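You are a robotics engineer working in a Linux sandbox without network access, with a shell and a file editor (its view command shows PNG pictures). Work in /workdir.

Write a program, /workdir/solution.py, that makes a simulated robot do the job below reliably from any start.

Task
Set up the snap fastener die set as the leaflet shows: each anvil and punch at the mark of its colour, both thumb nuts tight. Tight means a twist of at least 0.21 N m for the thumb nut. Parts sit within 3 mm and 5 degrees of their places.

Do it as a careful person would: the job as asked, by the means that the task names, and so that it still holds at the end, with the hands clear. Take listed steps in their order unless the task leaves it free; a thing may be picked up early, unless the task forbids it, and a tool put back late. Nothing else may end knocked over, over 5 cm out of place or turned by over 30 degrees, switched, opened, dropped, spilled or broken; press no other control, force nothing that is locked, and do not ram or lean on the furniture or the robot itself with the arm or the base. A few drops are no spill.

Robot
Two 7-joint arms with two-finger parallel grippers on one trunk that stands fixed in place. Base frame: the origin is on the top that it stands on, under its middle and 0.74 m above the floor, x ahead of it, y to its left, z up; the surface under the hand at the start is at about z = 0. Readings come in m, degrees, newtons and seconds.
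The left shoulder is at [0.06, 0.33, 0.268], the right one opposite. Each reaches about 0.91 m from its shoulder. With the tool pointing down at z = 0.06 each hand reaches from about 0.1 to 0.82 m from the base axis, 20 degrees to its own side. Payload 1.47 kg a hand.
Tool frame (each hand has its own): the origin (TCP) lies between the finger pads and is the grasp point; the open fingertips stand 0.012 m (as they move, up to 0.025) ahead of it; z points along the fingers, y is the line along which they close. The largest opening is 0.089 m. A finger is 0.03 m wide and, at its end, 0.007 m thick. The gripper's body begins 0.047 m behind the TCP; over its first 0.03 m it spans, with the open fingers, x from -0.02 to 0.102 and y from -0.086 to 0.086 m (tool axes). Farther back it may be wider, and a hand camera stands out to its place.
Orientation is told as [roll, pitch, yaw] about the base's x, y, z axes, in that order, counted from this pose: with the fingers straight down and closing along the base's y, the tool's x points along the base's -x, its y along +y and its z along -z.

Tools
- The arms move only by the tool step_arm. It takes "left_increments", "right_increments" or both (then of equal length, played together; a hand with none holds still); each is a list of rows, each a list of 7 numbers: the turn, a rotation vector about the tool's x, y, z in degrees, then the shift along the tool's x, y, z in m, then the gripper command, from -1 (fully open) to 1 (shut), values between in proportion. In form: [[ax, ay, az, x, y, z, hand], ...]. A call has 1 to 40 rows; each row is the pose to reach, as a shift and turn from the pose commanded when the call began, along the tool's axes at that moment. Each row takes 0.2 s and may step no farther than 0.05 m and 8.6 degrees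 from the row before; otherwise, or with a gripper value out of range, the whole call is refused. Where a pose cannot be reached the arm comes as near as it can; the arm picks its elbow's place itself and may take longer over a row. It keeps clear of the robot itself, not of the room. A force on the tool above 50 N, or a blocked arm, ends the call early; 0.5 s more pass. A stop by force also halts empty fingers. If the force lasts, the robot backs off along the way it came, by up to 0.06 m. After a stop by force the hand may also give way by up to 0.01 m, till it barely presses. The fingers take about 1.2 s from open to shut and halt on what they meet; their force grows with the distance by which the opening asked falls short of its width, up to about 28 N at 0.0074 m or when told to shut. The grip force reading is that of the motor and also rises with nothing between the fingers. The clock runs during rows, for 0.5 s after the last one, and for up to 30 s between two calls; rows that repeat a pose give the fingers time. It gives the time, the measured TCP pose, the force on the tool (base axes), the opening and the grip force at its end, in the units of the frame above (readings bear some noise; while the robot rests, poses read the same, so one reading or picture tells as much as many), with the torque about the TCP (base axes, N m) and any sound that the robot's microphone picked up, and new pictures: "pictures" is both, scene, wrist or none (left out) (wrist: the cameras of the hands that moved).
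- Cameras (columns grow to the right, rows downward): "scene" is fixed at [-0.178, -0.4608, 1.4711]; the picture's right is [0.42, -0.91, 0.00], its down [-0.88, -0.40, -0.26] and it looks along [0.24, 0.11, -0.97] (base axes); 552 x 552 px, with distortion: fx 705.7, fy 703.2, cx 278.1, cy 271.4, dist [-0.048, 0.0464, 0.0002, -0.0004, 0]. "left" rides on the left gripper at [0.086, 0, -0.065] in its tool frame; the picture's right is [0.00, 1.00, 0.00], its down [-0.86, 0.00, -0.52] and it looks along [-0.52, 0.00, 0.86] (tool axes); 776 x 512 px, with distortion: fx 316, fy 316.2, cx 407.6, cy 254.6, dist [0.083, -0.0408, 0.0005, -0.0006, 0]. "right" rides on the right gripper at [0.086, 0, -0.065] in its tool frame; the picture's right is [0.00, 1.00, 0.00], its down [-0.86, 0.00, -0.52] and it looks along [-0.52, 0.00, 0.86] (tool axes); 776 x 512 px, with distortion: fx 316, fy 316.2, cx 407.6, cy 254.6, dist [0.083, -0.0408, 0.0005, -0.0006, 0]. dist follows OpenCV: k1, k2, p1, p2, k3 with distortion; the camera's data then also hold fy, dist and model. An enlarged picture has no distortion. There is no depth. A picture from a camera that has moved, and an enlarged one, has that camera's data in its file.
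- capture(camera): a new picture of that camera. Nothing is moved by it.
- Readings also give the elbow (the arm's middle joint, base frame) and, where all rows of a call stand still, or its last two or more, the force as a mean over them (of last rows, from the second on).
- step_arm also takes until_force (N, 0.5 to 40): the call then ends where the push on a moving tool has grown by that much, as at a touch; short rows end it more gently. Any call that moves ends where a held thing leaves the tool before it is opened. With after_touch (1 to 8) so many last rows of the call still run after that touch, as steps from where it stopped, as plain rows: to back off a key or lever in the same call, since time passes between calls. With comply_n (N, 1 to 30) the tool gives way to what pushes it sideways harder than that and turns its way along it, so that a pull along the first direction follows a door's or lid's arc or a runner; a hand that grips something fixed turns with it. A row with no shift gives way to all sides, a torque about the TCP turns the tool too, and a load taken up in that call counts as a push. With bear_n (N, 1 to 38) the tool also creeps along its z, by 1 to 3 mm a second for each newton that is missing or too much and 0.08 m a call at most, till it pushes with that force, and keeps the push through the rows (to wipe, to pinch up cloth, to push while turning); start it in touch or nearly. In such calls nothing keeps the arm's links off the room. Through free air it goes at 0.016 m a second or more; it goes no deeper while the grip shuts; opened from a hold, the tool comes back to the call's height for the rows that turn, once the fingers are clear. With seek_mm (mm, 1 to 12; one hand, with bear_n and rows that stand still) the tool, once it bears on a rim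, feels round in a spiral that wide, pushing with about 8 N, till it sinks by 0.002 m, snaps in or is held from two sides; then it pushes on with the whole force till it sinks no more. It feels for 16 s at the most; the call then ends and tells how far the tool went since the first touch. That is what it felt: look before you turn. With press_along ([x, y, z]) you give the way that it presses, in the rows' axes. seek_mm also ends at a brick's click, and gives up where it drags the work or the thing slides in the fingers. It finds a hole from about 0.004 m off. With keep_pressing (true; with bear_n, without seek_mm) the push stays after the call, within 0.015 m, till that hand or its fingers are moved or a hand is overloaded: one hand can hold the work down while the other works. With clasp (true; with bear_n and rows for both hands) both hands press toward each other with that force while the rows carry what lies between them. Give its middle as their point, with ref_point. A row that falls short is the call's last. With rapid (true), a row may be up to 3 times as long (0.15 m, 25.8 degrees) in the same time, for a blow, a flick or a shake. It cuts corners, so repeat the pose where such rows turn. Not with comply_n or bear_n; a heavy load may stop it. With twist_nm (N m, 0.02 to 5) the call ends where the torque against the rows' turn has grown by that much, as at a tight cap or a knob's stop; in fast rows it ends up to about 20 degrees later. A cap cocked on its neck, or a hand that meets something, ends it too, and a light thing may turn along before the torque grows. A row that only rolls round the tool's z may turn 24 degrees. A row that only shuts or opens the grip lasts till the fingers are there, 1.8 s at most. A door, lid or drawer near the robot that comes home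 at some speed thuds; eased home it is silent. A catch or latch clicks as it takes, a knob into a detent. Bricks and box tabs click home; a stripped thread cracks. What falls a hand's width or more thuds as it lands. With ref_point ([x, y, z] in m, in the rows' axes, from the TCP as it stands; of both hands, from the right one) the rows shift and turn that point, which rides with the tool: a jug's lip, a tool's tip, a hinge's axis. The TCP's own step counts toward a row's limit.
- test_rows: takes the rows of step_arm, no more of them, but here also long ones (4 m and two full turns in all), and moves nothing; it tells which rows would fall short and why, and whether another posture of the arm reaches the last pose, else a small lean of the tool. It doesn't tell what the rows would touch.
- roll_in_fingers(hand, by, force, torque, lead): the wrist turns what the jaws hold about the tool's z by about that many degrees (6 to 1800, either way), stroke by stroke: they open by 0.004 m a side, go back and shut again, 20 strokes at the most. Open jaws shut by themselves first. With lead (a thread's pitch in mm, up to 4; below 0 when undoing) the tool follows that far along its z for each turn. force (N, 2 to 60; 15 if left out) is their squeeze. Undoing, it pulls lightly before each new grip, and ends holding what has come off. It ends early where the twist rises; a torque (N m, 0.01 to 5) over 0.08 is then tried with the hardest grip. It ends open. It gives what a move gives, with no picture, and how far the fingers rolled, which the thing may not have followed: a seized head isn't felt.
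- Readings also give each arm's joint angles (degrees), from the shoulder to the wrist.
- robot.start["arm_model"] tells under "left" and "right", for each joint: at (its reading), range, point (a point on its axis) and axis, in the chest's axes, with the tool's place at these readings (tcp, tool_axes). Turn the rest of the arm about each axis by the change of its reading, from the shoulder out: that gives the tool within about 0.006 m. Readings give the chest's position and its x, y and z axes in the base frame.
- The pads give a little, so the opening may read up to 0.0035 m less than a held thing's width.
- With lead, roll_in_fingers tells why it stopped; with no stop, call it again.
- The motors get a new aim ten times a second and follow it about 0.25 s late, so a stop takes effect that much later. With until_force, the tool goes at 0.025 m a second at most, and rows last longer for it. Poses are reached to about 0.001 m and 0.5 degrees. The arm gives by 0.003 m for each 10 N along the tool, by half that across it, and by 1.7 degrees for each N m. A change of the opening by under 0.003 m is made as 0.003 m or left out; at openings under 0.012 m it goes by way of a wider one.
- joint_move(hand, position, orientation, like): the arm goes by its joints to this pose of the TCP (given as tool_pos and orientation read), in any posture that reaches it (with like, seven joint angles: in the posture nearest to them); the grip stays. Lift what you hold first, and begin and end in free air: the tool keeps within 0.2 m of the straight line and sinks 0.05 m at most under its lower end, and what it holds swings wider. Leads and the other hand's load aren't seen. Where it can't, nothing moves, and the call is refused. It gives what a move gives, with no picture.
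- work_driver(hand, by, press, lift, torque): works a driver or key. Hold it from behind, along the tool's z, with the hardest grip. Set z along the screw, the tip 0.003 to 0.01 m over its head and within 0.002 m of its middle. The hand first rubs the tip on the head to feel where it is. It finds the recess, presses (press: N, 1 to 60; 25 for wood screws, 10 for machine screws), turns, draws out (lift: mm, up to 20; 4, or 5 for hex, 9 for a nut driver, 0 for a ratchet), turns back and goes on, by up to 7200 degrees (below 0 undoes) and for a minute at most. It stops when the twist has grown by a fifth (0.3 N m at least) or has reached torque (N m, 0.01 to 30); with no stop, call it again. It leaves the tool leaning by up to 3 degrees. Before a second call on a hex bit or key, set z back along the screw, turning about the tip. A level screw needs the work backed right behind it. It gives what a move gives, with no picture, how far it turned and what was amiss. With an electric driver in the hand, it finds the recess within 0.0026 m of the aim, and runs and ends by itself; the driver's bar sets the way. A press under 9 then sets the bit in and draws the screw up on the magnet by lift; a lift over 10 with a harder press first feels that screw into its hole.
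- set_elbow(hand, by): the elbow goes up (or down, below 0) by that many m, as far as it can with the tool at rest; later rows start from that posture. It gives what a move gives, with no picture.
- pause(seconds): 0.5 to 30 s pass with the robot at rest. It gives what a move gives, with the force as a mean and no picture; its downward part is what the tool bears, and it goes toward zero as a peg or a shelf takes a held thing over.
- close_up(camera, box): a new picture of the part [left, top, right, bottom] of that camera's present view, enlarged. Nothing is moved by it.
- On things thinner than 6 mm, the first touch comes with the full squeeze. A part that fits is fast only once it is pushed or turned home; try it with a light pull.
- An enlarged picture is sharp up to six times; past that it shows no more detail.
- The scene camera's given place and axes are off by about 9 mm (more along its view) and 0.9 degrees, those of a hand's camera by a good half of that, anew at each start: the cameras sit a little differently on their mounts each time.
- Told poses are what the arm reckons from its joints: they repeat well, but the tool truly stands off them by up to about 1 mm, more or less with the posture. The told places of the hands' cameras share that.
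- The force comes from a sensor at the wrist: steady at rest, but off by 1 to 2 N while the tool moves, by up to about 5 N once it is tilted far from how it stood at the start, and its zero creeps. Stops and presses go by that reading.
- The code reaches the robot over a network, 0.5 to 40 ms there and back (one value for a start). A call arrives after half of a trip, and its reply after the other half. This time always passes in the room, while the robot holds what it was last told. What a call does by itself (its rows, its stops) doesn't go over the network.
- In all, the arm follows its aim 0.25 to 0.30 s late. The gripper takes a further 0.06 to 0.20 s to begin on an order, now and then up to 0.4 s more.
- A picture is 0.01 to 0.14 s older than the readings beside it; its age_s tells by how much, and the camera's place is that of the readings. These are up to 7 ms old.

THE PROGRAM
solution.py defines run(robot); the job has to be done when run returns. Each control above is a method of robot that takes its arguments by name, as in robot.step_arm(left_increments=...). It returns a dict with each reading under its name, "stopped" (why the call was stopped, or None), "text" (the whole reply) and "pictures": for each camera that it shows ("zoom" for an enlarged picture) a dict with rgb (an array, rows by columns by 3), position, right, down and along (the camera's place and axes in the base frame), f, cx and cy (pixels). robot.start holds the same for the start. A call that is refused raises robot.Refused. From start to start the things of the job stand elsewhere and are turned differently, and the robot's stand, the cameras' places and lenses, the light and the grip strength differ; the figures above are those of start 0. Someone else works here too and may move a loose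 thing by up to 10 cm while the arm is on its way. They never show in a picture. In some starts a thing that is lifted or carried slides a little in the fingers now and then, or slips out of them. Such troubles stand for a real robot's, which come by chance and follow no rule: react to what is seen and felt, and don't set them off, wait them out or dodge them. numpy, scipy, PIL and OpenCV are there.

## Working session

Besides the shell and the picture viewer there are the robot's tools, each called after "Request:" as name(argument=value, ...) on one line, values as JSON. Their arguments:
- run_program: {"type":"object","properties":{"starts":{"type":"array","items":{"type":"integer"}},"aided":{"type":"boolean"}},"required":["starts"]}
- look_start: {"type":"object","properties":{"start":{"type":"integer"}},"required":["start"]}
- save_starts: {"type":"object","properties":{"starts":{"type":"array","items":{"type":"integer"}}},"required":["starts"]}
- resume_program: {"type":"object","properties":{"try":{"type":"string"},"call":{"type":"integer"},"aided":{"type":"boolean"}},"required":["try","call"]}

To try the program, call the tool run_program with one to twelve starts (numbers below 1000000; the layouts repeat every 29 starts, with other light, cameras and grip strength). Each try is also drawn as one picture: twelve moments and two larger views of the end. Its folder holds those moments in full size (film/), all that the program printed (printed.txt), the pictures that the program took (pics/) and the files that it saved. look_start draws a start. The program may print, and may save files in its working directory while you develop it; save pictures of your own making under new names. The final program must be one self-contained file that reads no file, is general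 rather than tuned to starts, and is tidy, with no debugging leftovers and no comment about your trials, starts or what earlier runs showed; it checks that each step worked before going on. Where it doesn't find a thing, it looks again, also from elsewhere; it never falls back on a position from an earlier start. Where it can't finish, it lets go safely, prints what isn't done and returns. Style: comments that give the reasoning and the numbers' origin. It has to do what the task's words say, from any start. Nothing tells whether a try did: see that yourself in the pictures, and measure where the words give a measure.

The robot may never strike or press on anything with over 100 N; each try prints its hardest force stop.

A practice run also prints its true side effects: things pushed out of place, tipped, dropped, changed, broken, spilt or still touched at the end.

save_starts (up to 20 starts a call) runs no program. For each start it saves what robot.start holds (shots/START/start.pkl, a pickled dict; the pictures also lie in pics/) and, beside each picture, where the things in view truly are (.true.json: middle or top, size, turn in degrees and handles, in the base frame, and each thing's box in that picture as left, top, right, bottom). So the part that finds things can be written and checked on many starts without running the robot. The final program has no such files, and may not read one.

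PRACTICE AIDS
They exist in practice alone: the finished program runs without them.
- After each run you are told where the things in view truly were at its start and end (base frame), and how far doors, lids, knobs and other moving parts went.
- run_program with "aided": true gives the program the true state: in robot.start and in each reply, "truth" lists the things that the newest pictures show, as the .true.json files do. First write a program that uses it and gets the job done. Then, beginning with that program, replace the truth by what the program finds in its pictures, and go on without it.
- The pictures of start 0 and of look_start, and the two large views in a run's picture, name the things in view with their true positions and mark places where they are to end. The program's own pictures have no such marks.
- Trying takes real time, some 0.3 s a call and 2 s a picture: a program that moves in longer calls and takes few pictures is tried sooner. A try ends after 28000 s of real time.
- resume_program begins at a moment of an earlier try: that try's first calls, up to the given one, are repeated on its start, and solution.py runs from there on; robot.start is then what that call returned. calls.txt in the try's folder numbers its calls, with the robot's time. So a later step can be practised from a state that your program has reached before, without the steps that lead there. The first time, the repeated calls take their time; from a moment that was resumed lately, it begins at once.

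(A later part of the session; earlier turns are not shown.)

```bash
cd /workdir; cat src/c_kin.py src/d_arm.py
```

```text
# ---------------------------------------------------------------------------------------------
# The arm's kinematics, from the joint axes that the robot tells.
# ---------------------------------------------------------------------------------------------

def spin(axis, radians):
    """Rotation matrices about one axis, for an array of angles."""
    K, radians = np.cross(np.eye(3), axis), np.asarray(radians)[..., None, None]
    return np.eye(3) + np.sin(radians) * K + (1 - np.cos(radians)) * (K @ K)


def times(R, v):
    return (R @ v[..., None])[..., 0]


def spin_between(axis, a, b):
    """The angle about the axis that takes a to b."""
    return np.arctan2(np.cross(a, b) @ axis, np.sum(a * b, -1) - (a @ axis) * (b @ axis))


def spin_until(axis, a, b, product, branch):
    """The angle about the axis at which a has this dot product with b; NaN if none has."""
    fixed = (a @ axis) * (b @ axis)
    size = np.hypot(np.cross(a, b) @ axis, np.sum(a * b, -1) - fixed)
    with np.errstate(invalid='ignore', divide='ignore'):
        return spin_between(axis, a, b) + branch * np.arccos((product - fixed) / size)


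class Chain:
    """Seven joints; the first three meet in the shoulder, the fifth and sixth in the wrist."""

    def __init__(self, model, chest):
        self.at, self.range = np.array(model['at']), np.array(model['range'])
        self.points = carry(chest, model['point'])
        self.axes = unit(np.array(model['axis']) @ chest[:3, :3].T)
        self.tool = chest @ pose(model['tcp'], np.transpose(model['tool_axes']))
        shoulder, _, upper, elbow, wrist, _, flange = self.points
        self.shoulder = shoulder
        bend = elbow + self.axes[4] * ((wrist - elbow) @ self.axes[4])
        bend = wrist + elbow - bend
        # Balls along the links, as (link, middle, radius); the radii are read off pictures.
        runs = [(0, shoulder * (1, 1, 0.15), shoulder, 5, 0.052),
                (1, shoulder - 0.04 * self.axes[1], shoulder + 0.04 * self.axes[1], 3, 0.06),
                (3, shoulder, upper, 6, 0.055),
                (3, elbow - 0.04 * self.axes[3], elbow + 0.04 * self.axes[3], 3, 0.055),
                (4, elbow, bend, 2, 0.055), (4, bend, wrist, 7, 0.05),
                (6, wrist - 0.025 * self.axes[5], wrist + 0.025 * self.axes[5], 2, 0.05),
                (6, wrist, flange + 0.097 * unit(flange - self.tool[:3, 3]), 3, 0.048),
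                (7, flange, flange + 0.05 * unit(flange - self.tool[:3, 3]), 2, 0.043)]
        balls = [(link, middle, radius) for link, a, b, count, radius in runs
                 for middle in np.linspace(a, b, count)]
        self.link, self.middles, self.radii = (np.array(column) for column in zip(*balls))

    def forward(self, q):
        """The tool's poses and the middles of the links' balls, for a stack of postures."""
        q = np.radians(np.atleast_2d(q) - self.at)
        frames = [np.tile(np.eye(4), (len(q), 1, 1))]
        for point, axis, radians in zip(self.points, self.axes, q.T):
            step = frames[0].copy()
            step[:, :3, :3] = spin(axis, radians)
            step[:, :3, 3] = point - step[:, :3, :3] @ point
            frames.append(frames[-1] @ step)
        links = np.stack(frames, 1)[:, self.link]
        return frames[7] @ self.tool, times(links[..., :3, :3], self.middles) + links[..., :3, 3]

    def postures(self, T, margin=5):
        """All postures that reach a tool pose, this many degrees inside the joints' ranges.

        The last joint is stepped through its range. That fixes the wrist, whose distance from
        the shoulder gives the elbow; the others follow in closed form, with two branches each
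        for the fifth and the second joint."""
        a, (shoulder, elbow, wrist, flange) = self.axes, self.points[[0, 3, 4, 6]]
        last, *branches = np.meshgrid(np.arange(*self.range[6], 3.0), *[(-1, 1)] * 3)
        t7, (b2, b4, b5) = np.radians(last.ravel() - self.at[6]), [b.ravel() for b in branches]
        moved = T @ inv(self.tool)
        R6 = moved[:3, :3] @ spin(a[6], -t7)
        v = carry(moved, flange + spin(a[6], -t7) @ (wrist - flange)) - shoulder
        fore, upper = wrist - elbow, elbow - shoulder
        t4 = spin_until(a[3], fore, upper, (np.sum(v * v, -1) - fore @ fore - upper @ upper) / 2, b4)
        R4 = spin(a[3], t4)
        u, sixth = upper + R4 @ fore, R6 @ a[5]
        t5 = spin_until(a[4], a[5], times(R4.swapaxes(1, 2), u), np.sum(sixth * v, -1), b5)
        R5 = R4 @ spin(a[4], t5)

        def frame(first, second):
            third = unit(np.cross(first, second))
            return np.stack([unit(first), np.cross(third, unit(first)), third], -1)

        R3 = frame(v, sixth) @ frame(u, R5 @ a[5]).swapaxes(1, 2)
        t6 = spin_between(a[5], a[6], (R3 @ R5).swapaxes(1, 2) @ R6 @ a[6])
        t2 = spin_until(a[1], a[2], a[0], R3 @ a[2] @ a[0], b2)
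        t1 = spin_between(a[0], spin(a[1], t2) @ a[2], R3 @ a[2])
        t3 = spin_between(a[2], a[1], (spin(a[0], t1) @ spin(a[1], t2)).swapaxes(1, 2) @ R3 @ a[1])
        q = self.at + np.degrees(np.stack([t1, t2, t3, t4, t5, t6, t7], -1))
        middle = self.range.mean(1)
        q = (q - middle + 180) % 360 - 180 + middle
        return q[self.slack(q) > margin]

    def slack(self, q):
        """How many degrees the nearest joint limit is away."""
        return np.minimum(q - self.range[:, 0], self.range[:, 1] - q).min(-1)

    def follow(self, q, T):
        """The posture that a straight move from q to T ends in, or None if it leaves a range.
        Like the arm itself, it moves the joints as little as it can."""
        q = np.array(q, float)
        for _ in range(40):
            tools = self.forward(q + np.r_[[np.zeros(7)], 0.05 * np.eye(7)])[0]
            miss = difference(tools[0], T) * (0.3, 0.3, 0.3, 1, 1, 1)
            if norm(miss) < 0.3 * MM:
                return q
            D = inv(tools[0]) @ tools[1:]
            J = np.c_[0.3 * D[:, [2, 0, 1], [1, 2, 0]], D[:, :3, 3]].T / 0.05
            step = J.T @ np.linalg.solve(J @ J.T + 1e-8 * np.eye(6), miss)
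            q += step * min(1, 6 / np.abs(step).max())
            if self.slack(q) < 1.5:
                break
        return None


WIDE = 0.0888                   # the largest opening
CAMERA = np.array([0.086, 0, -0.065])


def viewpoint(point, distance, slant, heading):
    """The tool pose from which the camera sees a point, this many degrees off the plumb line,
    looking toward this heading. The line of sight is 24 degrees off the tool's z, which is near
    the picture's middle and between the open fingers."""
    T = turn('yz', 24 - slant, heading) @ DOWN
    return shift(*(point - carry(T, CAMERA + distance * carry(turn('y', -24), UP)))) @ T


class Arm:
    """One arm: its readings, the pose last commanded, and moves that keep clear of things."""

    def __init__(self, robot, name, obstacles):
        self.robot, self.name, self.obstacles = robot, name, obstacles
        start = robot.start
        chest = pose(start['chest position'], np.transpose(start['chest axes']))
        self.chain = Chain(start['arm_model'][name], chest)
        self.side = np.sign(self.chain.shoulder[1])
        self.other = None
        self.held = self.grasp = None       # the part in the fingers, and its pose in the tool
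        self.width = 0.0                    # how wide the part is between the pads
        self.command = -1.0
        self.mount = np.eye(4)              # the camera's true pose in its told one
        self.shoe = None                    # the shoe's pose as this arm reckons it
        self.white = None                   # the table's colour in this camera
        self.read(start)
        self.aim = self.T                   # the pose last commanded
        self.parked = self.T, self.q

    def read(self, reply):
        def get(key):
            return np.array(reply[f'{self.name}_{key}'])

        self.stand(shift(*get('tool_pos')) @ turn('xyz', *get('orientation')) @ DOWN, get('joint angles'))
        self.opening = float(get('opening'))
        self.force, self.torque = get('ft_force'), get('wrist_torque')  # DEV

    def stand(self, T, q):
        self.T, self.q = T, q
        if self.held:
            self.held.T = T @ self.grasp

    @contextlib.contextmanager
    def supposed(self, T, q):
        """Plan as if the arm, and the part in it, stood elsewhere."""
        real = self.T, self.q
        self.stand(T, q)
        try:
            yield
        finally:
            self.stand(*real)

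    def call(self, control, **arguments):
        try:
            reply = getattr(self.robot, control)(**arguments)
        except self.robot.Refused as refusal:
            log('   refused', control, self.name, refusal, self.q, arguments.get('like') and np.array(arguments['like']), self.T[:3, 3], arguments.get('position'))  # DEV
            raise NoWay(f'{control} was refused: {refusal}') from refusal
        log_call(self, control, arguments, reply)  # DEV
        if f'{self.name}_tool_pos' in reply:
            self.read(reply)
            self.other.read(reply)
        return reply

    def rows(self, T, step=0.04, rest=0):
        """Rows for a straight move from the commanded pose."""
        move = difference(self.aim, T)
        move[:3] = np.degrees(move[:3])
        count = int(np.clip(np.ceil(max(norm(move[3:]) / step, norm(move[:3]) / 8)), 1, 40 - rest))
        shares = np.r_[np.arange(1, count + 1) / count, np.ones(rest)]
        return {f'{self.name}_increments': [[*(move * s).tolist(), self.command] for s in shares]}

    def slide(self, T, step=0.04, rest=0, **options):
        """A straight move. Returns why it was stopped, if it was."""
        move = difference(self.aim, T)
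        stopped = self.call('step_arm', **self.rows(T, step, rest), **options)['stopped']
        if stopped and 'until_force' in options:        # the command stays on the move's line
            T = self.aim @ nudge(move * (difference(self.aim, self.T)[3:] @ move[3:]) / (move[3:] @ move[3:] + 1e-12))
        # The arm sticks within about 0.6 mm of its aim, so the aim is the better guess of what
        # the next rows count from, unless the move ended somewhere else.
        miss = difference(T, self.T)
        self.aim = T if norm(miss[3:]) < 1.5 * MM and norm(miss[:3]) < np.radians(1) else self.T
        return stopped

    def set_opening(self, opening):
        self.command = float(np.clip(1 - 2 * opening / WIDE, -1, 1))
        self.slide(self.aim, rest=1)

    def hand(self, camera=True, wider=0):
        return hand_shape(round(((self.width if self.held else self.opening) + wider) / MM), camera)

    def skin(self):
        """Points on the hand and on what it holds, in the tool's frame."""
        held = [carry(self.grasp, self.held.shape.skin)] if self.held else []
        return np.vstack([self.hand().skin, *held])

    def holds(self):
        """Whether the opening is that of the part; the pads give by up to 3.5 mm."""
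        return max(self.width - 4.5 * MM, MM) < self.opening < self.width + 2.5 * MM

    def link_room(self, q):
        """For each posture, how far the links stay from things, the other arm and themselves."""
        tools, balls = self.chain.forward(q)
        link, radii = self.chain.link, self.chain.radii
        moving = link > 1
        room = (clearance(self.obstacles(), balls[:, moving]) - radii[moving]).min(1)
        other_tool, other_balls = self.other.chain.forward(self.other.q)
        gaps = norm(balls[:, :, None] - other_balls[:, None], axis=-1) - radii[:, None] - radii
        other_hand = Body(self.other.hand(), other_tool[0]).distance(balls) - radii
        own = (norm(balls[:, link > 4, None] - balls[:, None, link < 2], axis=-1)
               - radii[link > 4, None] - radii[link < 2])
        # The hand against both arms' links, in the tool's frame.
        near = np.concatenate([balls[:, link < 5], np.broadcast_to(other_balls, balls.shape)], 1)
        hand = self.hand().distance(carry(inv(tools), near)) - np.r_[radii[link < 5], radii]
        return np.min([room, gaps.min((1, 2)) - 0.02, other_hand.min(1) - 0.01, own.min((1, 2)),
                       hand.min(1)], 0)

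    def hand_room(self, tools):
        """For each tool pose, how far the hand and what it holds stay from things."""
        bodies = self.obstacles() + [Body(self.other.hand(), self.other.T)]
        bodies += [self.other.held] if self.other.held else []
        return clearance(bodies, carry(tools, self.skin())).min(-1)

    def options(self, tools, costs=0, margin=8):
        """The ways to take one of these tool poses, cheapest first, as (cost, tool, posture).
        The cost is in degrees of joint travel. Nearness to a joint limit or to a thing counts as
        further travel; so do a low elbow and a nearly straight wrist, which is singular."""
        found = []
        for T, extra in zip(tools, np.broadcast_to(costs, len(tools))):
            q = self.chain.postures(T, margin)
            cost = norm((q - self.q) * (1, 1, 1, 1, 0.7, 0.7, 0.4), axis=1) + extra
            cost += 4 * np.maximum(35 - self.chain.slack(q), 0) + 6 * np.clip(40 - q[:, 5], 0, 40)
            found += [(cost[i], T, q[i]) for i in np.argsort(cost)[:36:2]]
        found = sorted(found, key=lambda option: option[0])[:150]
        if not found:
            return []
        cost, tools, q = (np.array(column) for column in zip(*found))
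        room = self.link_room(q)
        elbow = self.chain.forward(q)[1][:, self.chain.link == 4][:, 0, 2]
        cost += 3000 * np.maximum(0.04 - room, 0) + 600 * np.maximum(0.52 - elbow, 0)
        return [(cost[i], tools[i], q[i]) for i in np.argsort(cost) if room[i] > 0.008]

    def way_is_clear(self, a, b):
        q = np.linspace(a, b, 3 + int(np.abs(b - a).max() / 3))
        if self.link_room(q[1:-1]).min() < min(0.008, self.link_room(a)[0] - MM):
            return False
        tools = self.chain.forward(q)[0]
        gone = norm(tools[:, :3, 3] - tools[[0, -1], None, :3, 3], axis=-1)
        # The hand keeps 2 cm from known things, and 7 cm over the table for the sake of unknown
        # ones. Near the way's ends it needs no more than it has there.
        return all(np.all(room >= np.minimum(usual, (0.7 * room[[0, -1], None] - MM + 0.2 * gone).min(0)))
                   for room, usual in ((self.hand_room(tools), 0.02),
                                       (carry(tools, self.skin())[..., 2].min(1), 0.07)))

    def route(self, goal):
        """Postures that lead to the goal in straight joint moves: direct, or by way of higher
        places, or by way of postures scattered about the middle."""
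        def raised(q, by):
            higher = self.chain.follow(q, shift(z=by) @ self.chain.forward(q)[0][0])
            return [] if higher is None else [higher]

        scatter = np.random.default_rng(0).normal(size=(150, 7)) * np.linspace(8, 50, 150)[:, None]
        detours = [[], *([a] for a in (self.q + goal) / 2 + scatter if self.chain.slack(a) > 5)]
        for height, tries in ((0, 1), (0.05, 1), (0.12, 8), (0.2, 8), (0.1, 150), (0, 150)):
            first, last = (raised(q, height) if height else [] for q in (self.q, goal))
            for detour in detours[:tries]:
                stops = [self.q, *first, *detour, *last, goal]
                legs = sorted(zip(stops, stops[1:]), key=lambda leg: -norm(leg[1] - leg[0]))
                if all(self.way_is_clear(*leg) for leg in legs):
                    return stops
        raise NoWay(f'no clear way for the {self.name} arm')

    def travel(self, T, goal):
        """A move through free air by the joints, in legs short enough to be taken straight."""
        stops = self.route(goal)
        postures = [q for a, b in zip(stops, stops[1:])
                    for q in np.linspace(a, b, 2 + int(np.abs(b - a)[:6].max() / 45))[1:]]
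        tools = [*self.chain.forward(postures)[0][:-1], T]
        for q, tool in zip(postures, tools):
            angles = Rotation.from_matrix((tool @ DOWN)[:3, :3]).as_euler('xyz', degrees=True)
            reply = self.call('joint_move', hand=self.name, position=tool[:3, 3].tolist(),
                              orientation=angles.tolist(), like=q.tolist())
            self.aim = self.T if reply['stopped'] else tool
            if self.held and not self.holds():
                raise Trouble(f'the {self.held} has slipped out')
            if reply['stopped']:
                raise Trouble(f'the {self.name} arm was stopped: {reply["stopped"]}')
            log_posture(self, q)  # DEV
            if np.abs(self.q - q).max() > 30:
                raise NoWay(f'the {self.name} arm has taken another posture')

    def travel_to_any(self, tools, costs=0):
        """Go to the cheapest of these tool poses that is clear of things and can be got to."""
        tools = np.array(tools)
        clear = self.hand_room(tools) > 0.015
        failure = NoWay(f'the {self.name} arm cannot reach there')
        for _, T, q in self.options(tools[clear], (costs + np.zeros(len(tools)))[clear])[:60:12]:
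            try:
                return self.travel(T, q)
            except NoWay as trouble:
                failure = trouble
        raise failure

    def picture(self, points=None):
        """A picture from this hand's camera: its whole view, or enlarged about some points."""
        if points is None:
            picture = self.call('capture', camera=self.name)['pictures'][self.name]
            if self.white is None:
                self.white = np.median(picture['rgb'].reshape(-1, 3), 0).astype(np.float32)
            self.whole = View(picture, self)
            keep(self.whole, 'whole')  # DEV
            return self.whole
        pixels = self.whole.project(carry(self.whole.tool @ inv(self.T), points))
        size = self.whole.size
        # Enlarging is sharp up to six times.
        span = size * np.clip(np.max((np.ptp(pixels, axis=0) + 20) / size), 1 / 6, 1)
        corner = np.clip((pixels.max(0) + pixels.min(0) - span) / 2, 0, size - span)
        reply = self.call('close_up', camera=self.name, box=[int(v) for v in (*corner, *corner + span)])
        keep(View(reply['pictures']['zoom'], self), 'zoom')  # DEV
        return View(reply['pictures']['zoom'], self)
```

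```bash
cd /workdir; cat src/e_view.py src/f_shoe.py src/g_find.py
```

```text
# ---------------------------------------------------------------------------------------------
# Seeing: a picture from a hand camera, and the fit of a shape's edges to pictures.
# ---------------------------------------------------------------------------------------------

# Hue from, hue to (degrees) and least saturation, once the table's colour is taken for white.
COLOURS = {'red': (-20, 9, 0.33), 'orange': (12, 29, 0.55), 'wood': (24, 38, 0.22),
           'yellow': (36, 58, 0.42), 'green': (120, 170, 0.3), 'blue': (215, 245, 0.38)}


class View:
    """A picture, with the robot as it stood for it."""

    def __init__(self, picture, arm):
        self.arm, self.rgb = arm, picture['rgb']
        axes = np.c_[picture['right'], picture['down'], picture['along']]
        self.told = pose(picture['position'], Rotation.from_matrix(axes).as_matrix())
        self.focus = np.array([picture['f'], picture.get('fy', picture['f'])])
        self.centre = np.array([picture['cx'], picture['cy']])
        self.lens = np.array(picture.get('dist', np.zeros(5)), float)
        self.size = np.array(self.rgb.shape[1::-1])
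        self.tool = arm.T
        # Pads that press on a part look sunk into it, and hide that much more of its outline.
        self.hands = [Body(a.hand(camera=a is not arm, wider=-4 * MM if a.held else 0), a.T)
                      for a in (arm, arm.other)]
        self.links = [Balls(a.chain.forward(a.q)[1][0], a.chain.radii) for a in (arm, arm.other)]

    @property
    def T(self):
        return self.told @ self.arm.mount

    @property
    def eye(self):
        return self.T[:3, 3]

    def project(self, points):
        """Pixels of points. What lies outside the lens's field lands far off the picture."""
        local = carry(inv(self.T), points)
        xy = local[..., :2] / np.maximum(local[..., 2:], 1e-4)
        x, y, r2 = xy[..., 0], xy[..., 1], np.minimum(np.sum(xy * xy, -1), 2.5)
        k1, k2, p1, p2, k3 = self.lens
        gain = 1 + r2 * (k1 + r2 * (k2 + r2 * k3))
        bent = np.stack([x * (gain + 2 * p1 * y + 2 * p2 * x) + p2 * r2,
                         y * (gain + 2 * p2 * x + 2 * p1 * y) + p1 * r2], -1)
        return np.clip(np.where(r2[..., None] < 2.5, bent, xy) * self.focus + self.centre, -1e4, 1e4)

    def rays(self, pixels):
        xy = (np.reshape(pixels, (-1, 1, 2)) - self.centre) / self.focus
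        xy = cv2.undistortPoints(xy, np.eye(3), self.lens)[:, 0]
        return unit(np.c_[xy, np.ones(len(xy))] @ self.T[:3, :3].T)

    def at_height(self, pixels, z):
        """Where the rays of these pixels meet a level plane."""
        rays = self.rays(pixels)
        return self.eye + rays * ((z - self.eye[2]) / np.minimum(rays[:, 2:], -0.05))

    def scale(self, point):
        """Pixels to the metre at a point."""
        return self.focus[0] / max(carry(inv(self.T), point)[2], 0.02)

    def shows(self, points, bodies=(), border=3):
        pixels = self.project(points)
        shown = np.all((pixels > border) & (pixels < self.size - 1 - border), -1)
        for body in [*self.hands, *self.links, *bodies]:
            shown[shown] = ~body.hides(points[shown], self.eye)
        return shown

    def tone(self):
        """The picture on a scale of ratios, so that an edge counts alike in light and shade."""
        return cv2.GaussianBlur(np.log(self.rgb.astype(np.float32) + 25), (0, 0), 1.0)

    def masks(self):
        """Where the picture has each colour."""
        balanced = cv2.GaussianBlur(self.rgb.astype(np.float32), (0, 0), 0.7) / self.arm.white
        hue, saturation, value = cv2.split(cv2.cvtColor(balanced, cv2.COLOR_RGB2HSV))
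        lit = value > 0.12
        masks = {name: ((hue - low) % 360 < high - low) & (saturation > least) & lit
                 for name, (low, high, least) in COLOURS.items()}
        masks['wood'] &= ~masks['orange'] & ~masks['yellow']
        # Glare burns the flat top of a brass nut out to white.
        _, patches = cv2.connectedComponents(np.uint8(self.rgb[..., :2].min(2) > 240))
        rim = cv2.dilate(np.uint8(masks['yellow']), np.ones((5, 5))) > 0
        masks['yellow'] |= np.isin(patches, patches[rim]) & (patches > 0)
        masks['white'] = (value > 0.42) & (saturation < 0.25)

        def shade(width):
            """Brightness against what is left when dark spots under this width are wiped out."""
            size = int(width * self.focus[0] / max(self.eye[2], 0.1)) | 1
            return value / (cv2.morphologyEx(value, cv2.MORPH_CLOSE, np.ones((size, size))) + 1e-3)

        # In glare a black part is as light as a shadow, but a shadow keeps the table's warm tint.
        cool = balanced[..., 2] > 1.05 * balanced[..., 0]
        masks['black'] = (shade(0.06) < np.where(cool, 0.58, 0.3)) & ((saturation < 0.38) | ~lit)
        masks['hole'] = shade(0.02) < 0.75
        return {name: mask.astype(np.uint8) for name, mask in masks.items()}

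    def blobs(self, colour, z):
        """The patches of a colour, each as its pixels laid on the level plane at height z, and
        with its area as seen face on."""
        _, labels, stats, _ = cv2.connectedComponentsWithStats(self.masks[colour])
        for label, (left, top, width, height, count) in enumerate(stats):
            if label and count > 4:
                inside = np.argwhere(labels[top:top + height, left:left + width] == label)
                points = self.at_height(inside[::1 + count // 400, ::-1] + (left, top), z)
                way = carry(inv(self.T), points.mean(0))
                yield points, count * (way[2] / self.focus[0]) ** 2 * way[2] / norm(way)

    def has(self, colour, points):
        """Whether the picture has this colour at each point."""
        return sample(self.masks[colour], np.round(self.project(points))[:, None])[:, 0] > 0


def sample(image, pixels):
    grid = pixels.reshape(len(pixels), -1, 2).astype(np.float32)
    values = cv2.remap(image, grid, None, cv2.INTER_LINEAR, borderMode=cv2.BORDER_REPLICATE)
    return values.reshape(pixels.shape[:-1] + image.shape[2:])


def edges_near(view, body, others, reach):
    """The body's visible edge points, their normals in the picture, and for each the offsets
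    (m) and strengths (0 to 1) of the four clearest edges within reach along that normal."""
    scale = view.scale(body.T[:3, 3])
    local, ways = body.shape.outline(carry(inv(body.T), view.eye), max(7 / scale, 1.2 * MM))
    points, ways = carry(body.T, local), ways @ body.T[:3, :3].T
    shown = view.shows(points, [body, *others]) & (points[:, 2] > -2 * MM)
    points, pixels = points[shown], view.project(points[shown])
    if len(points) < 6:
        return None
    tangents = unit(view.project(points + 0.1 * MM * ways[shown]) - pixels)
    normals = tangents[:, ::-1] * (1, -1)
    half = int(max(reach * scale, 2)) + 3
    steps = np.arange(-half, half + 1)
    lines = pixels[:, None] + steps[:, None] * normals[:, None]
    profile = np.mean([sample(view.tone, lines + t * tangents[:, None]) for t in (-3, -1, 1, 3)], 0)
    slope = norm(profile[:, 2:] - profile[:, :-2], axis=-1) / 2
    before, here, after = slope[:, :-2], slope[:, 1:-1], slope[:, 2:]
    # Grain alone gives slopes of up to 0.012 a pixel; a plain edge has 0.05 and more.
    strength = np.clip((here - 0.012) / 0.04, 0, 1) * (here > before) * (here >= after)
    offsets = steps[2:-2] + (after - before) / np.maximum(4 * here - 2 * before - 2 * after, 1e-6)
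    best = np.argsort(-strength - here * (strength > 0), 1)[:, :4]
    return (points, pixels, normals, np.take_along_axis(offsets, best, 1) / scale,
            np.take_along_axis(strength, best, 1))


def fit_edges(body, views, others, sigma, frame=None, reaches=(3 * MM, 1.2 * MM, 0.6 * MM)):
    """Move the body till its edges lie on the pictures' edges.

    sigma tells how far it may turn (degrees) and shift (mm) along the axes of frame. Each edge
    point is drawn to the picture's edges near it, by a pull that narrows step by step, so that
    shadows and neighbours lose their say. Returns the pose and the share of the edge points
    that found an edge."""
    frame = pose(body.T[:3, 3]) if frame is None else frame
    sigma = np.r_[np.radians(sigma[:3]), np.array(sigma[3:]) * MM] + 1e-9
    start, v, share = inv(frame) @ body.T, np.zeros(6), 0.0
    for reach in reaches:
        now, rows = frame @ nudge(v) @ start, []
        probes = [frame @ nudge(v + 1e-5 * d) @ start @ inv(now) for d in np.eye(6)]
        for view in views:
            found = edges_near(view, Body(body.shape, now), others, reach)
            if found:
                points, pixels, normals, offsets, strengths = found
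                moves = view.project(carry(np.array(probes), points)) - pixels
                scale = view.scale(now[:3, 3])
                rows.append((np.sum(moves * normals, -1).T / 1e-5 / scale, offsets, strengths,
                             np.full(len(points), max(0.8 / scale, 0.15 * MM))))
        if not rows:
            return now, 0.0
        J, offsets, strengths, grain = (np.concatenate(column) for column in zip(*rows))
        step = np.zeros(6)
        for width in np.geomspace(0.6 * reach, 0.2 * reach, 8):
            width = np.maximum(width, grain)
            miss = offsets - (J @ step)[:, None]
            pull = strengths * np.exp(-0.5 * (miss / width[:, None]) ** 2)
            # Neighbouring points err together, so five of them count as one.
            pull = pull / (pull.sum(1, keepdims=True) + 0.1) / (5 * width[:, None] ** 2)
            H = J.T @ (J * pull.sum(1, keepdims=True)) + np.diag(sigma ** -2)
            step = np.linalg.solve(H, J.T @ np.sum(pull * offsets, 1) - v / sigma ** 2)
        v += step
        near = np.abs(offsets - (J @ step)[:, None]) < 2 * grain[:, None]
        share = np.minimum(2.5 * strengths * near, 1).max(1).mean()
    return frame @ nudge(v) @ start, share


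# ---------------------------------------------------------------------------------------------
# The shoe is the one thing that is bolted down, so it also serves to calibrate the cameras.
# ---------------------------------------------------------------------------------------------

def spot_shoe(view):
    """The shoe's pose and the colours of its marks in the order of STATIONS, or None."""
    # A mark has 420 square mm; a post may hide a part of it.
    marks = [[(points.mean(0), colour) for points, area in view.blobs(colour, SHOE_HEIGHT)
              if 120 < area / MM ** 2 < 600] for colour in DIE_COLOURS]
    best, best_share = None, 0.6
    for trio in itertools.product(*marks):
        for (a, first), (b, second), (c, third) in itertools.permutations(trio):
            if abs(norm(c - a) - 0.09) < 0.013 and norm((a + c) / 2 - b) < 0.007:
                T = level(b, c - a) @ shift(*-MARKS[1])
                T, share = fit_edges(Body(SHOE, T), [view], [], (1, 1, 3, 8, 8, 12),
                                     reaches=np.array([8, 4, 2, 1, 0.6]) * MM)
                if share > best_share:
                    best, best_share = (T, [first, second, third]), share
    return best


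def calibrate(arm, sightings):
    """Find the camera's true place on the hand from poses of the shoe seen in several views,
    each given in that view's camera frame. Returns the shoe's pose and the worst misfit (m)."""
    first_view, first_seen = sightings[0]
    first = first_view.T @ first_seen
    guess = level((*first[:2, 3], SHOE_HEIGHT), first[:3, 1])

    def misfits(v):
        shoe = guess @ nudge(np.r_[0, 0, v[6:]])
        return np.array([difference(shoe, view.told @ nudge(v[:6]) @ seen) for view, seen in sightings])

    def residuals(v):
        # A sighting is good to 0.1 degrees and 0.3 mm, the told mount to 0.6 degrees and 7 mm.
        return np.r_[(misfits(v) / np.repeat([0.002, 0.3 * MM], 3)).ravel(),
                     v[:6] / np.repeat([0.01, 7 * MM], 3), v[9] / (0.3 * MM)]

    v = least_squares(residuals, np.zeros(10), x_scale=MM).x
    arm.mount = nudge(v[:6])
    return guess @ nudge(np.r_[0, 0, v[6:]]), np.abs(misfits(v)[:, 3:]).max()


# ---------------------------------------------------------------------------------------------
# Finding things in pictures.
# ---------------------------------------------------------------------------------------------

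COARSE = np.array([10, 5, 2.5, 1.2]) * MM       # reaches for a fit that starts from a rough guess
# How freely a fit may turn (degrees) and shift (mm) a thing, along the base's axes.
ON_TABLE, TUMBLED = (0, 0, 4, 8, 8, 0.3), (8, 8, 4, 8, 8, 6)


def in_area(points):
    """Whether points lie on the table in front of the robot, within the arms' reach."""
    return (np.abs(points[..., 0] - 0.31) < 0.4) & (np.abs(points[..., 1]) < 0.85)


def find_leaflet(views):
    """The leaflet is the place where a sheet of its size is full of print and its border bare."""
    sheet = carry(LEAFLET_LEAN, [(0, y, z) for y in np.linspace(-0.19, 0.19, 11)
                                 for z in np.linspace(0.025, 0.2, 6)])
    border = [(-0.015, y, 0) for y in np.linspace(-0.2, 0.2, 9)]
    border += [(0.5 * z, y, z) for y in (-0.23, 0.23) for z in (0.02, 0.05, 0.08, 0.11)]
    places = np.array([(x, y, 0) for x in np.arange(0.35, 0.7, 0.015) for y in np.arange(-0.5, 0.5, 0.02)])
    points = places[:, None] + np.r_[sheet, border]
    printed, shown = np.zeros((2,) + points.shape[:2])
    for view in views:
        spread = cv2.morphologyEx(view.tone.mean(2), cv2.MORPH_GRADIENT, np.ones((3, 3)))
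        pixels = view.project(points)
        seen = view.shows(points.reshape(-1, 3)).reshape(points.shape[:2])
        printed += seen * sample(cv2.blur(np.float32(spread > 0.08), (13, 13)), pixels)
        shown += seen
    share = printed / (shown + 0.5)
    score = share[:, :len(sheet)].mean(1) - share[:, len(sheet):].mean(1)
    paper = Shape([box(0, 420, (0, 305))])
    starts = [shift(*places[np.argmax(score)]) @ shift(x, y) for x in (-0.015, 0, 0.015) for y in (-0.01, 0.01)]
    T, _ = max((fit_edges(Body(paper, start @ LEAFLET_LEAN), views, [], (0, 0, 2, 8, 8, 0), start, COARSE)
                for start in starts), key=lambda fit: fit[1])
    return Body(LEAFLET, T) if score.max() > 0.15 else None


def colour_share(body, colour, views, known):
    """The share of the body's visible surface that has the colour it should. On an anvil or a
    punch only the head is coloured, and the steel shank counts as much as the head."""
    local = body.shape.skin[::1 + len(body.shape.skin) // 300]
    steel = (local[:, 2] < body.shape.mid[0, 2] - body.shape.half[0, 2] - MM) & (colour in DIE_COLOURS)
    points = carry(body.T, local)
    shown = np.array([view.shows(points, [body, *known]) for view in views])
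    right = np.array([view.has(colour, points) != steel for view in views])
    return right[shown & ~steel].sum() / ((shown & ~steel).sum() + 1) * (
        right[shown & steel].sum() + 2) / ((shown & steel).sum() + 2)


def restless(body, known):
    """How much it counts against a pose that it reaches into the table or rests on nothing."""
    points = carry(body.T, body.shape.skin)
    off = max(-points[:, 2].min(), clearance(known, points).min())
    return np.clip(0.06 * (off / MM - 1.5), 0, 0.3)


def best_fit(shape, colour, guesses, views, known, sigma=ON_TABLE):
    """Of these rough poses of a long thing, the one that fits best, if it fits well."""
    def rated(T, reaches):
        points = carry(T, shape.skin[::20]) + MM * UP
        best = sorted(views, key=lambda view: -view.shows(points, known).sum() * view.scale(T[:3, 3]))[:3]
        T, share = fit_edges(Body(shape, T), best, known, sigma, pose(points.mean(0)), reaches)
        if clearance(known, carry(T, shape.skin[::5])).min() < -6.5 * MM:
            return 0, T
        share *= min(0.3 + colour_share(Body(shape, T), colour, best, known), 1)
        return share - restless(Body(shape, T), known) * (sigma is TUMBLED), T

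    tried = []
    for T in guesses:
        if in_area(T[:3, 3]) and not any(
                norm(T[:3, 3] - other[:3, 3]) < 5 * MM and abs(T[:3, 1] @ other[:3, 1]) > 0.996
                and T[:3, 2] @ other[:3, 2] > 0.98 for other in tried):
            tried.append(T)
    fits = sorted((rated(T, COARSE) for T in tried), key=lambda fit: -fit[0])[:3]
    # A fit can catch on a shadow or a neighbour, so the best ones start again from all round.
    fits += [rated(T @ shift(x, y), COARSE[1:]) for _, T in fits
             for x in (-0.015, -0.006, 0, 0.006, 0.015) for y in (-0.008, 0, 0.008)]
    score, T = max(fits, key=lambda fit: fit[0], default=(0, None))
    log('   best fit', colour, round(float(score), 2), len(tried), T is not None and six(T))  # DEV
    return T if score > 0.58 else None


def long_patches(views, colour, z, length, known):
    """Poses on the table along the patches of a colour that are about this long."""
    for view in views:
        for points, _ in view.blobs(colour, z):
            middle, size, degrees = cv2.minAreaRect(np.float32(points[:, :2]))
            if 0.6 < max(size) / length < 1.5 and view.shows(points, known).mean() > 0.7:
                yield shift(*middle) @ turn('z', degrees + 90 * (size[0] > size[1]))


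def hole_pairs(views, z, spacing, known):
    """Poses on the table midway between two holes that lie this far apart at height z."""
    for view in views:
        holes = np.reshape([points.mean(0) for points, area in view.blobs('hole', z)
                            if 12 < area / MM ** 2 < 220 and np.ptp(points, axis=0).max() < 0.02], (-1, 3))
        holes = holes[in_area(holes)]
        for a, b in itertools.combinations(holes[view.shows(holes, known)], 2):
            if abs(norm(a - b) - spacing) < 3 * MM:
                yield level((a + b) / 2 * (1, 1, 0), b - a)


def tumbled_bars(kind, views, known):
    """Poses of a bar, rolled onto any of its sides, along the straight edges of about its length
    that belong to no known thing."""
    length, corners = 2 * kind.shape.high[1], kind.shape.skin[kind.shape.skin[:, 1] == kind.shape.high[1]]
    rolls = {FENCE: (0, 90), PLATE: (0, 170, 190), GUARD: (0, 35, 65, 90, 115, 145)}[kind]
    for view in views:
        grey = cv2.normalize(view.tone.mean(2), None, 0, 255, cv2.NORM_MINMAX, cv2.CV_8U)
        segments = cv2.createLineSegmentDetector().detect(grey)[0]
        for a, b in view.at_height(segments, 0.01).reshape(-1, 2, 3):
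            line = np.linspace(a, b, 7)
            if not (0.5 < norm(b - a) / length < 1.2 and in_area(line).all()
                    and view.shows(line, known).mean() > 0.7 and np.median(clearance(known, line)) > 4 * MM):
                continue
            spare = max(length - norm(b - a), 0) / 2
            for roll, y in itertools.product(rolls, (-spare, spare) if spare > 6 * MM else [0]):
                section = carry(turn('y', roll), corners)
                for x in (section[:, 0].min(), section[:, 0].max()):
                    yield (level((a + b) / 2 * (1, 1, 0), b - a) @ shift(-x, y, -section[:, 2].min())
                           @ turn('y', roll))


def round_places(views, colour, known):
    """Where a small thing of this colour may be that is none of the known ones, likeliest first.
    The rays through its patches meet there, in the open and not on some surface."""
    rays = [np.reshape([unit(points.mean(0) - view.eye) for points, area in view.blobs(colour, 0.012)
                        if (200 if colour == 'black' else 60) < area / MM ** 2 < 1800], (-1, 3))
            for view in views]
    heights = np.arange(-0.006, 0.13, 0.002)[:, None]
    rated = []
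    for view, ray in ((view, ray) for view, some in zip(views, rays) for ray in some if ray[2] < -0.3):
        points = view.eye + ray * (heights - view.eye[2]) / ray[2]
        if not in_area(points[0]):
            continue
        score = -np.abs(heights[:, 0] - 0.012)          # with no other view, it lies on the table
        for other, some in zip(views, rays):
            if norm(other.eye - view.eye) > 0.05:
                miss = norm(np.cross((points - other.eye)[:, None], some), axis=-1).min(1, initial=1)
                score += np.exp(-0.5 * (miss / (4 * MM)) ** 2)
                score -= 0.5 * (other.shows(points, known) & ~other.has(colour, points))
        best = [np.argmax(score)]
        if score.max() > -0.6 and view.shows(points[best], known) and clearance(known, points[best]) > 4 * MM:
            rated.append((score.max(), points[best[0]]))
    places = []
    for _, point in sorted(rated, key=lambda item: -item[0]):
        if all(norm(point - place) > 0.018 for place in places):
            places.append(point)
    return places


def axes_all_round():
    """Directions about 20 degrees apart, straight up and down among them."""
    return [carry(turn('yz', tilt, heading), UP) for tilt in np.linspace(0, 180, 11)
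            for heading in np.linspace(0, 360, int(1 + 17.5 * np.sin(np.radians(tilt))), endpoint=False)]


def refit(part, views, known, sigma=(5, 5, 5, 3, 3, 3), frame=None):
    """Fit a part that is about where it was last seen. Returns its score, from 0 to 1."""
    frame = pose(part.middle) if frame is None else frame
    part.T, share = fit_edges(part, views, known, sigma, frame, np.array([4, 2, 1, 0.6]) * MM)
    return share * min(0.4 + colour_share(part, part.colour, views, known), 1)


def straighten(part):
    """Give a round part the frame whose x is level. One that is within a fit's error of
    upright is upright."""
    if part.kind.is_round:
        if part.kind.flip is not None and part.T[2, 2] < 0:
            part.T = part.T @ part.kind.flip
        axis = part.T[:3, 2] if abs(part.T[2, 2]) < 0.998 else UP * np.sign(part.T[2, 2])
        part.T = along(axis, part.middle) @ shift(*-part.kind.middle)
    return part


def identify(kinds, colour, middles, views, known):
    """The round part, in whatever attitude, whose coloured body is about at one of these
    places; or None."""
    rated = []
    for middle in middles:
        rough = []
        for kind, axis in itertools.product(kinds, axes_all_round()):
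            part = Part(kind, colour, along(axis, middle) @ shift(*-kind.middle))
            if (kind.flip is None or axis[2] > -0.01) and part.points[:, 2].min() > -0.012:
                part.T, share = fit_edges(part, views, known, (8, 8, 0, 2.5, 2.5, 2.5),
                                          along(axis, middle), (4 * MM,))
                rough.append((share, part))
        rough.sort(key=lambda item: -item[0])
        rated += [(refit(part, views, known) - restless(part, known), part) for _, part in rough[:12]]
        rated.sort(key=lambda item: -item[0])
        if rated and rated[0][0] > 0.66:
            break
    log('   identify', colour, [(p.kind.name, round(float(s), 2), round(float(angle(p.T[:3, 2], UP)))) for s, p in rated[:6]])  # DEV
    return straighten(rated[0][1]) if rated and rated[0][0] > 0.5 else None
```

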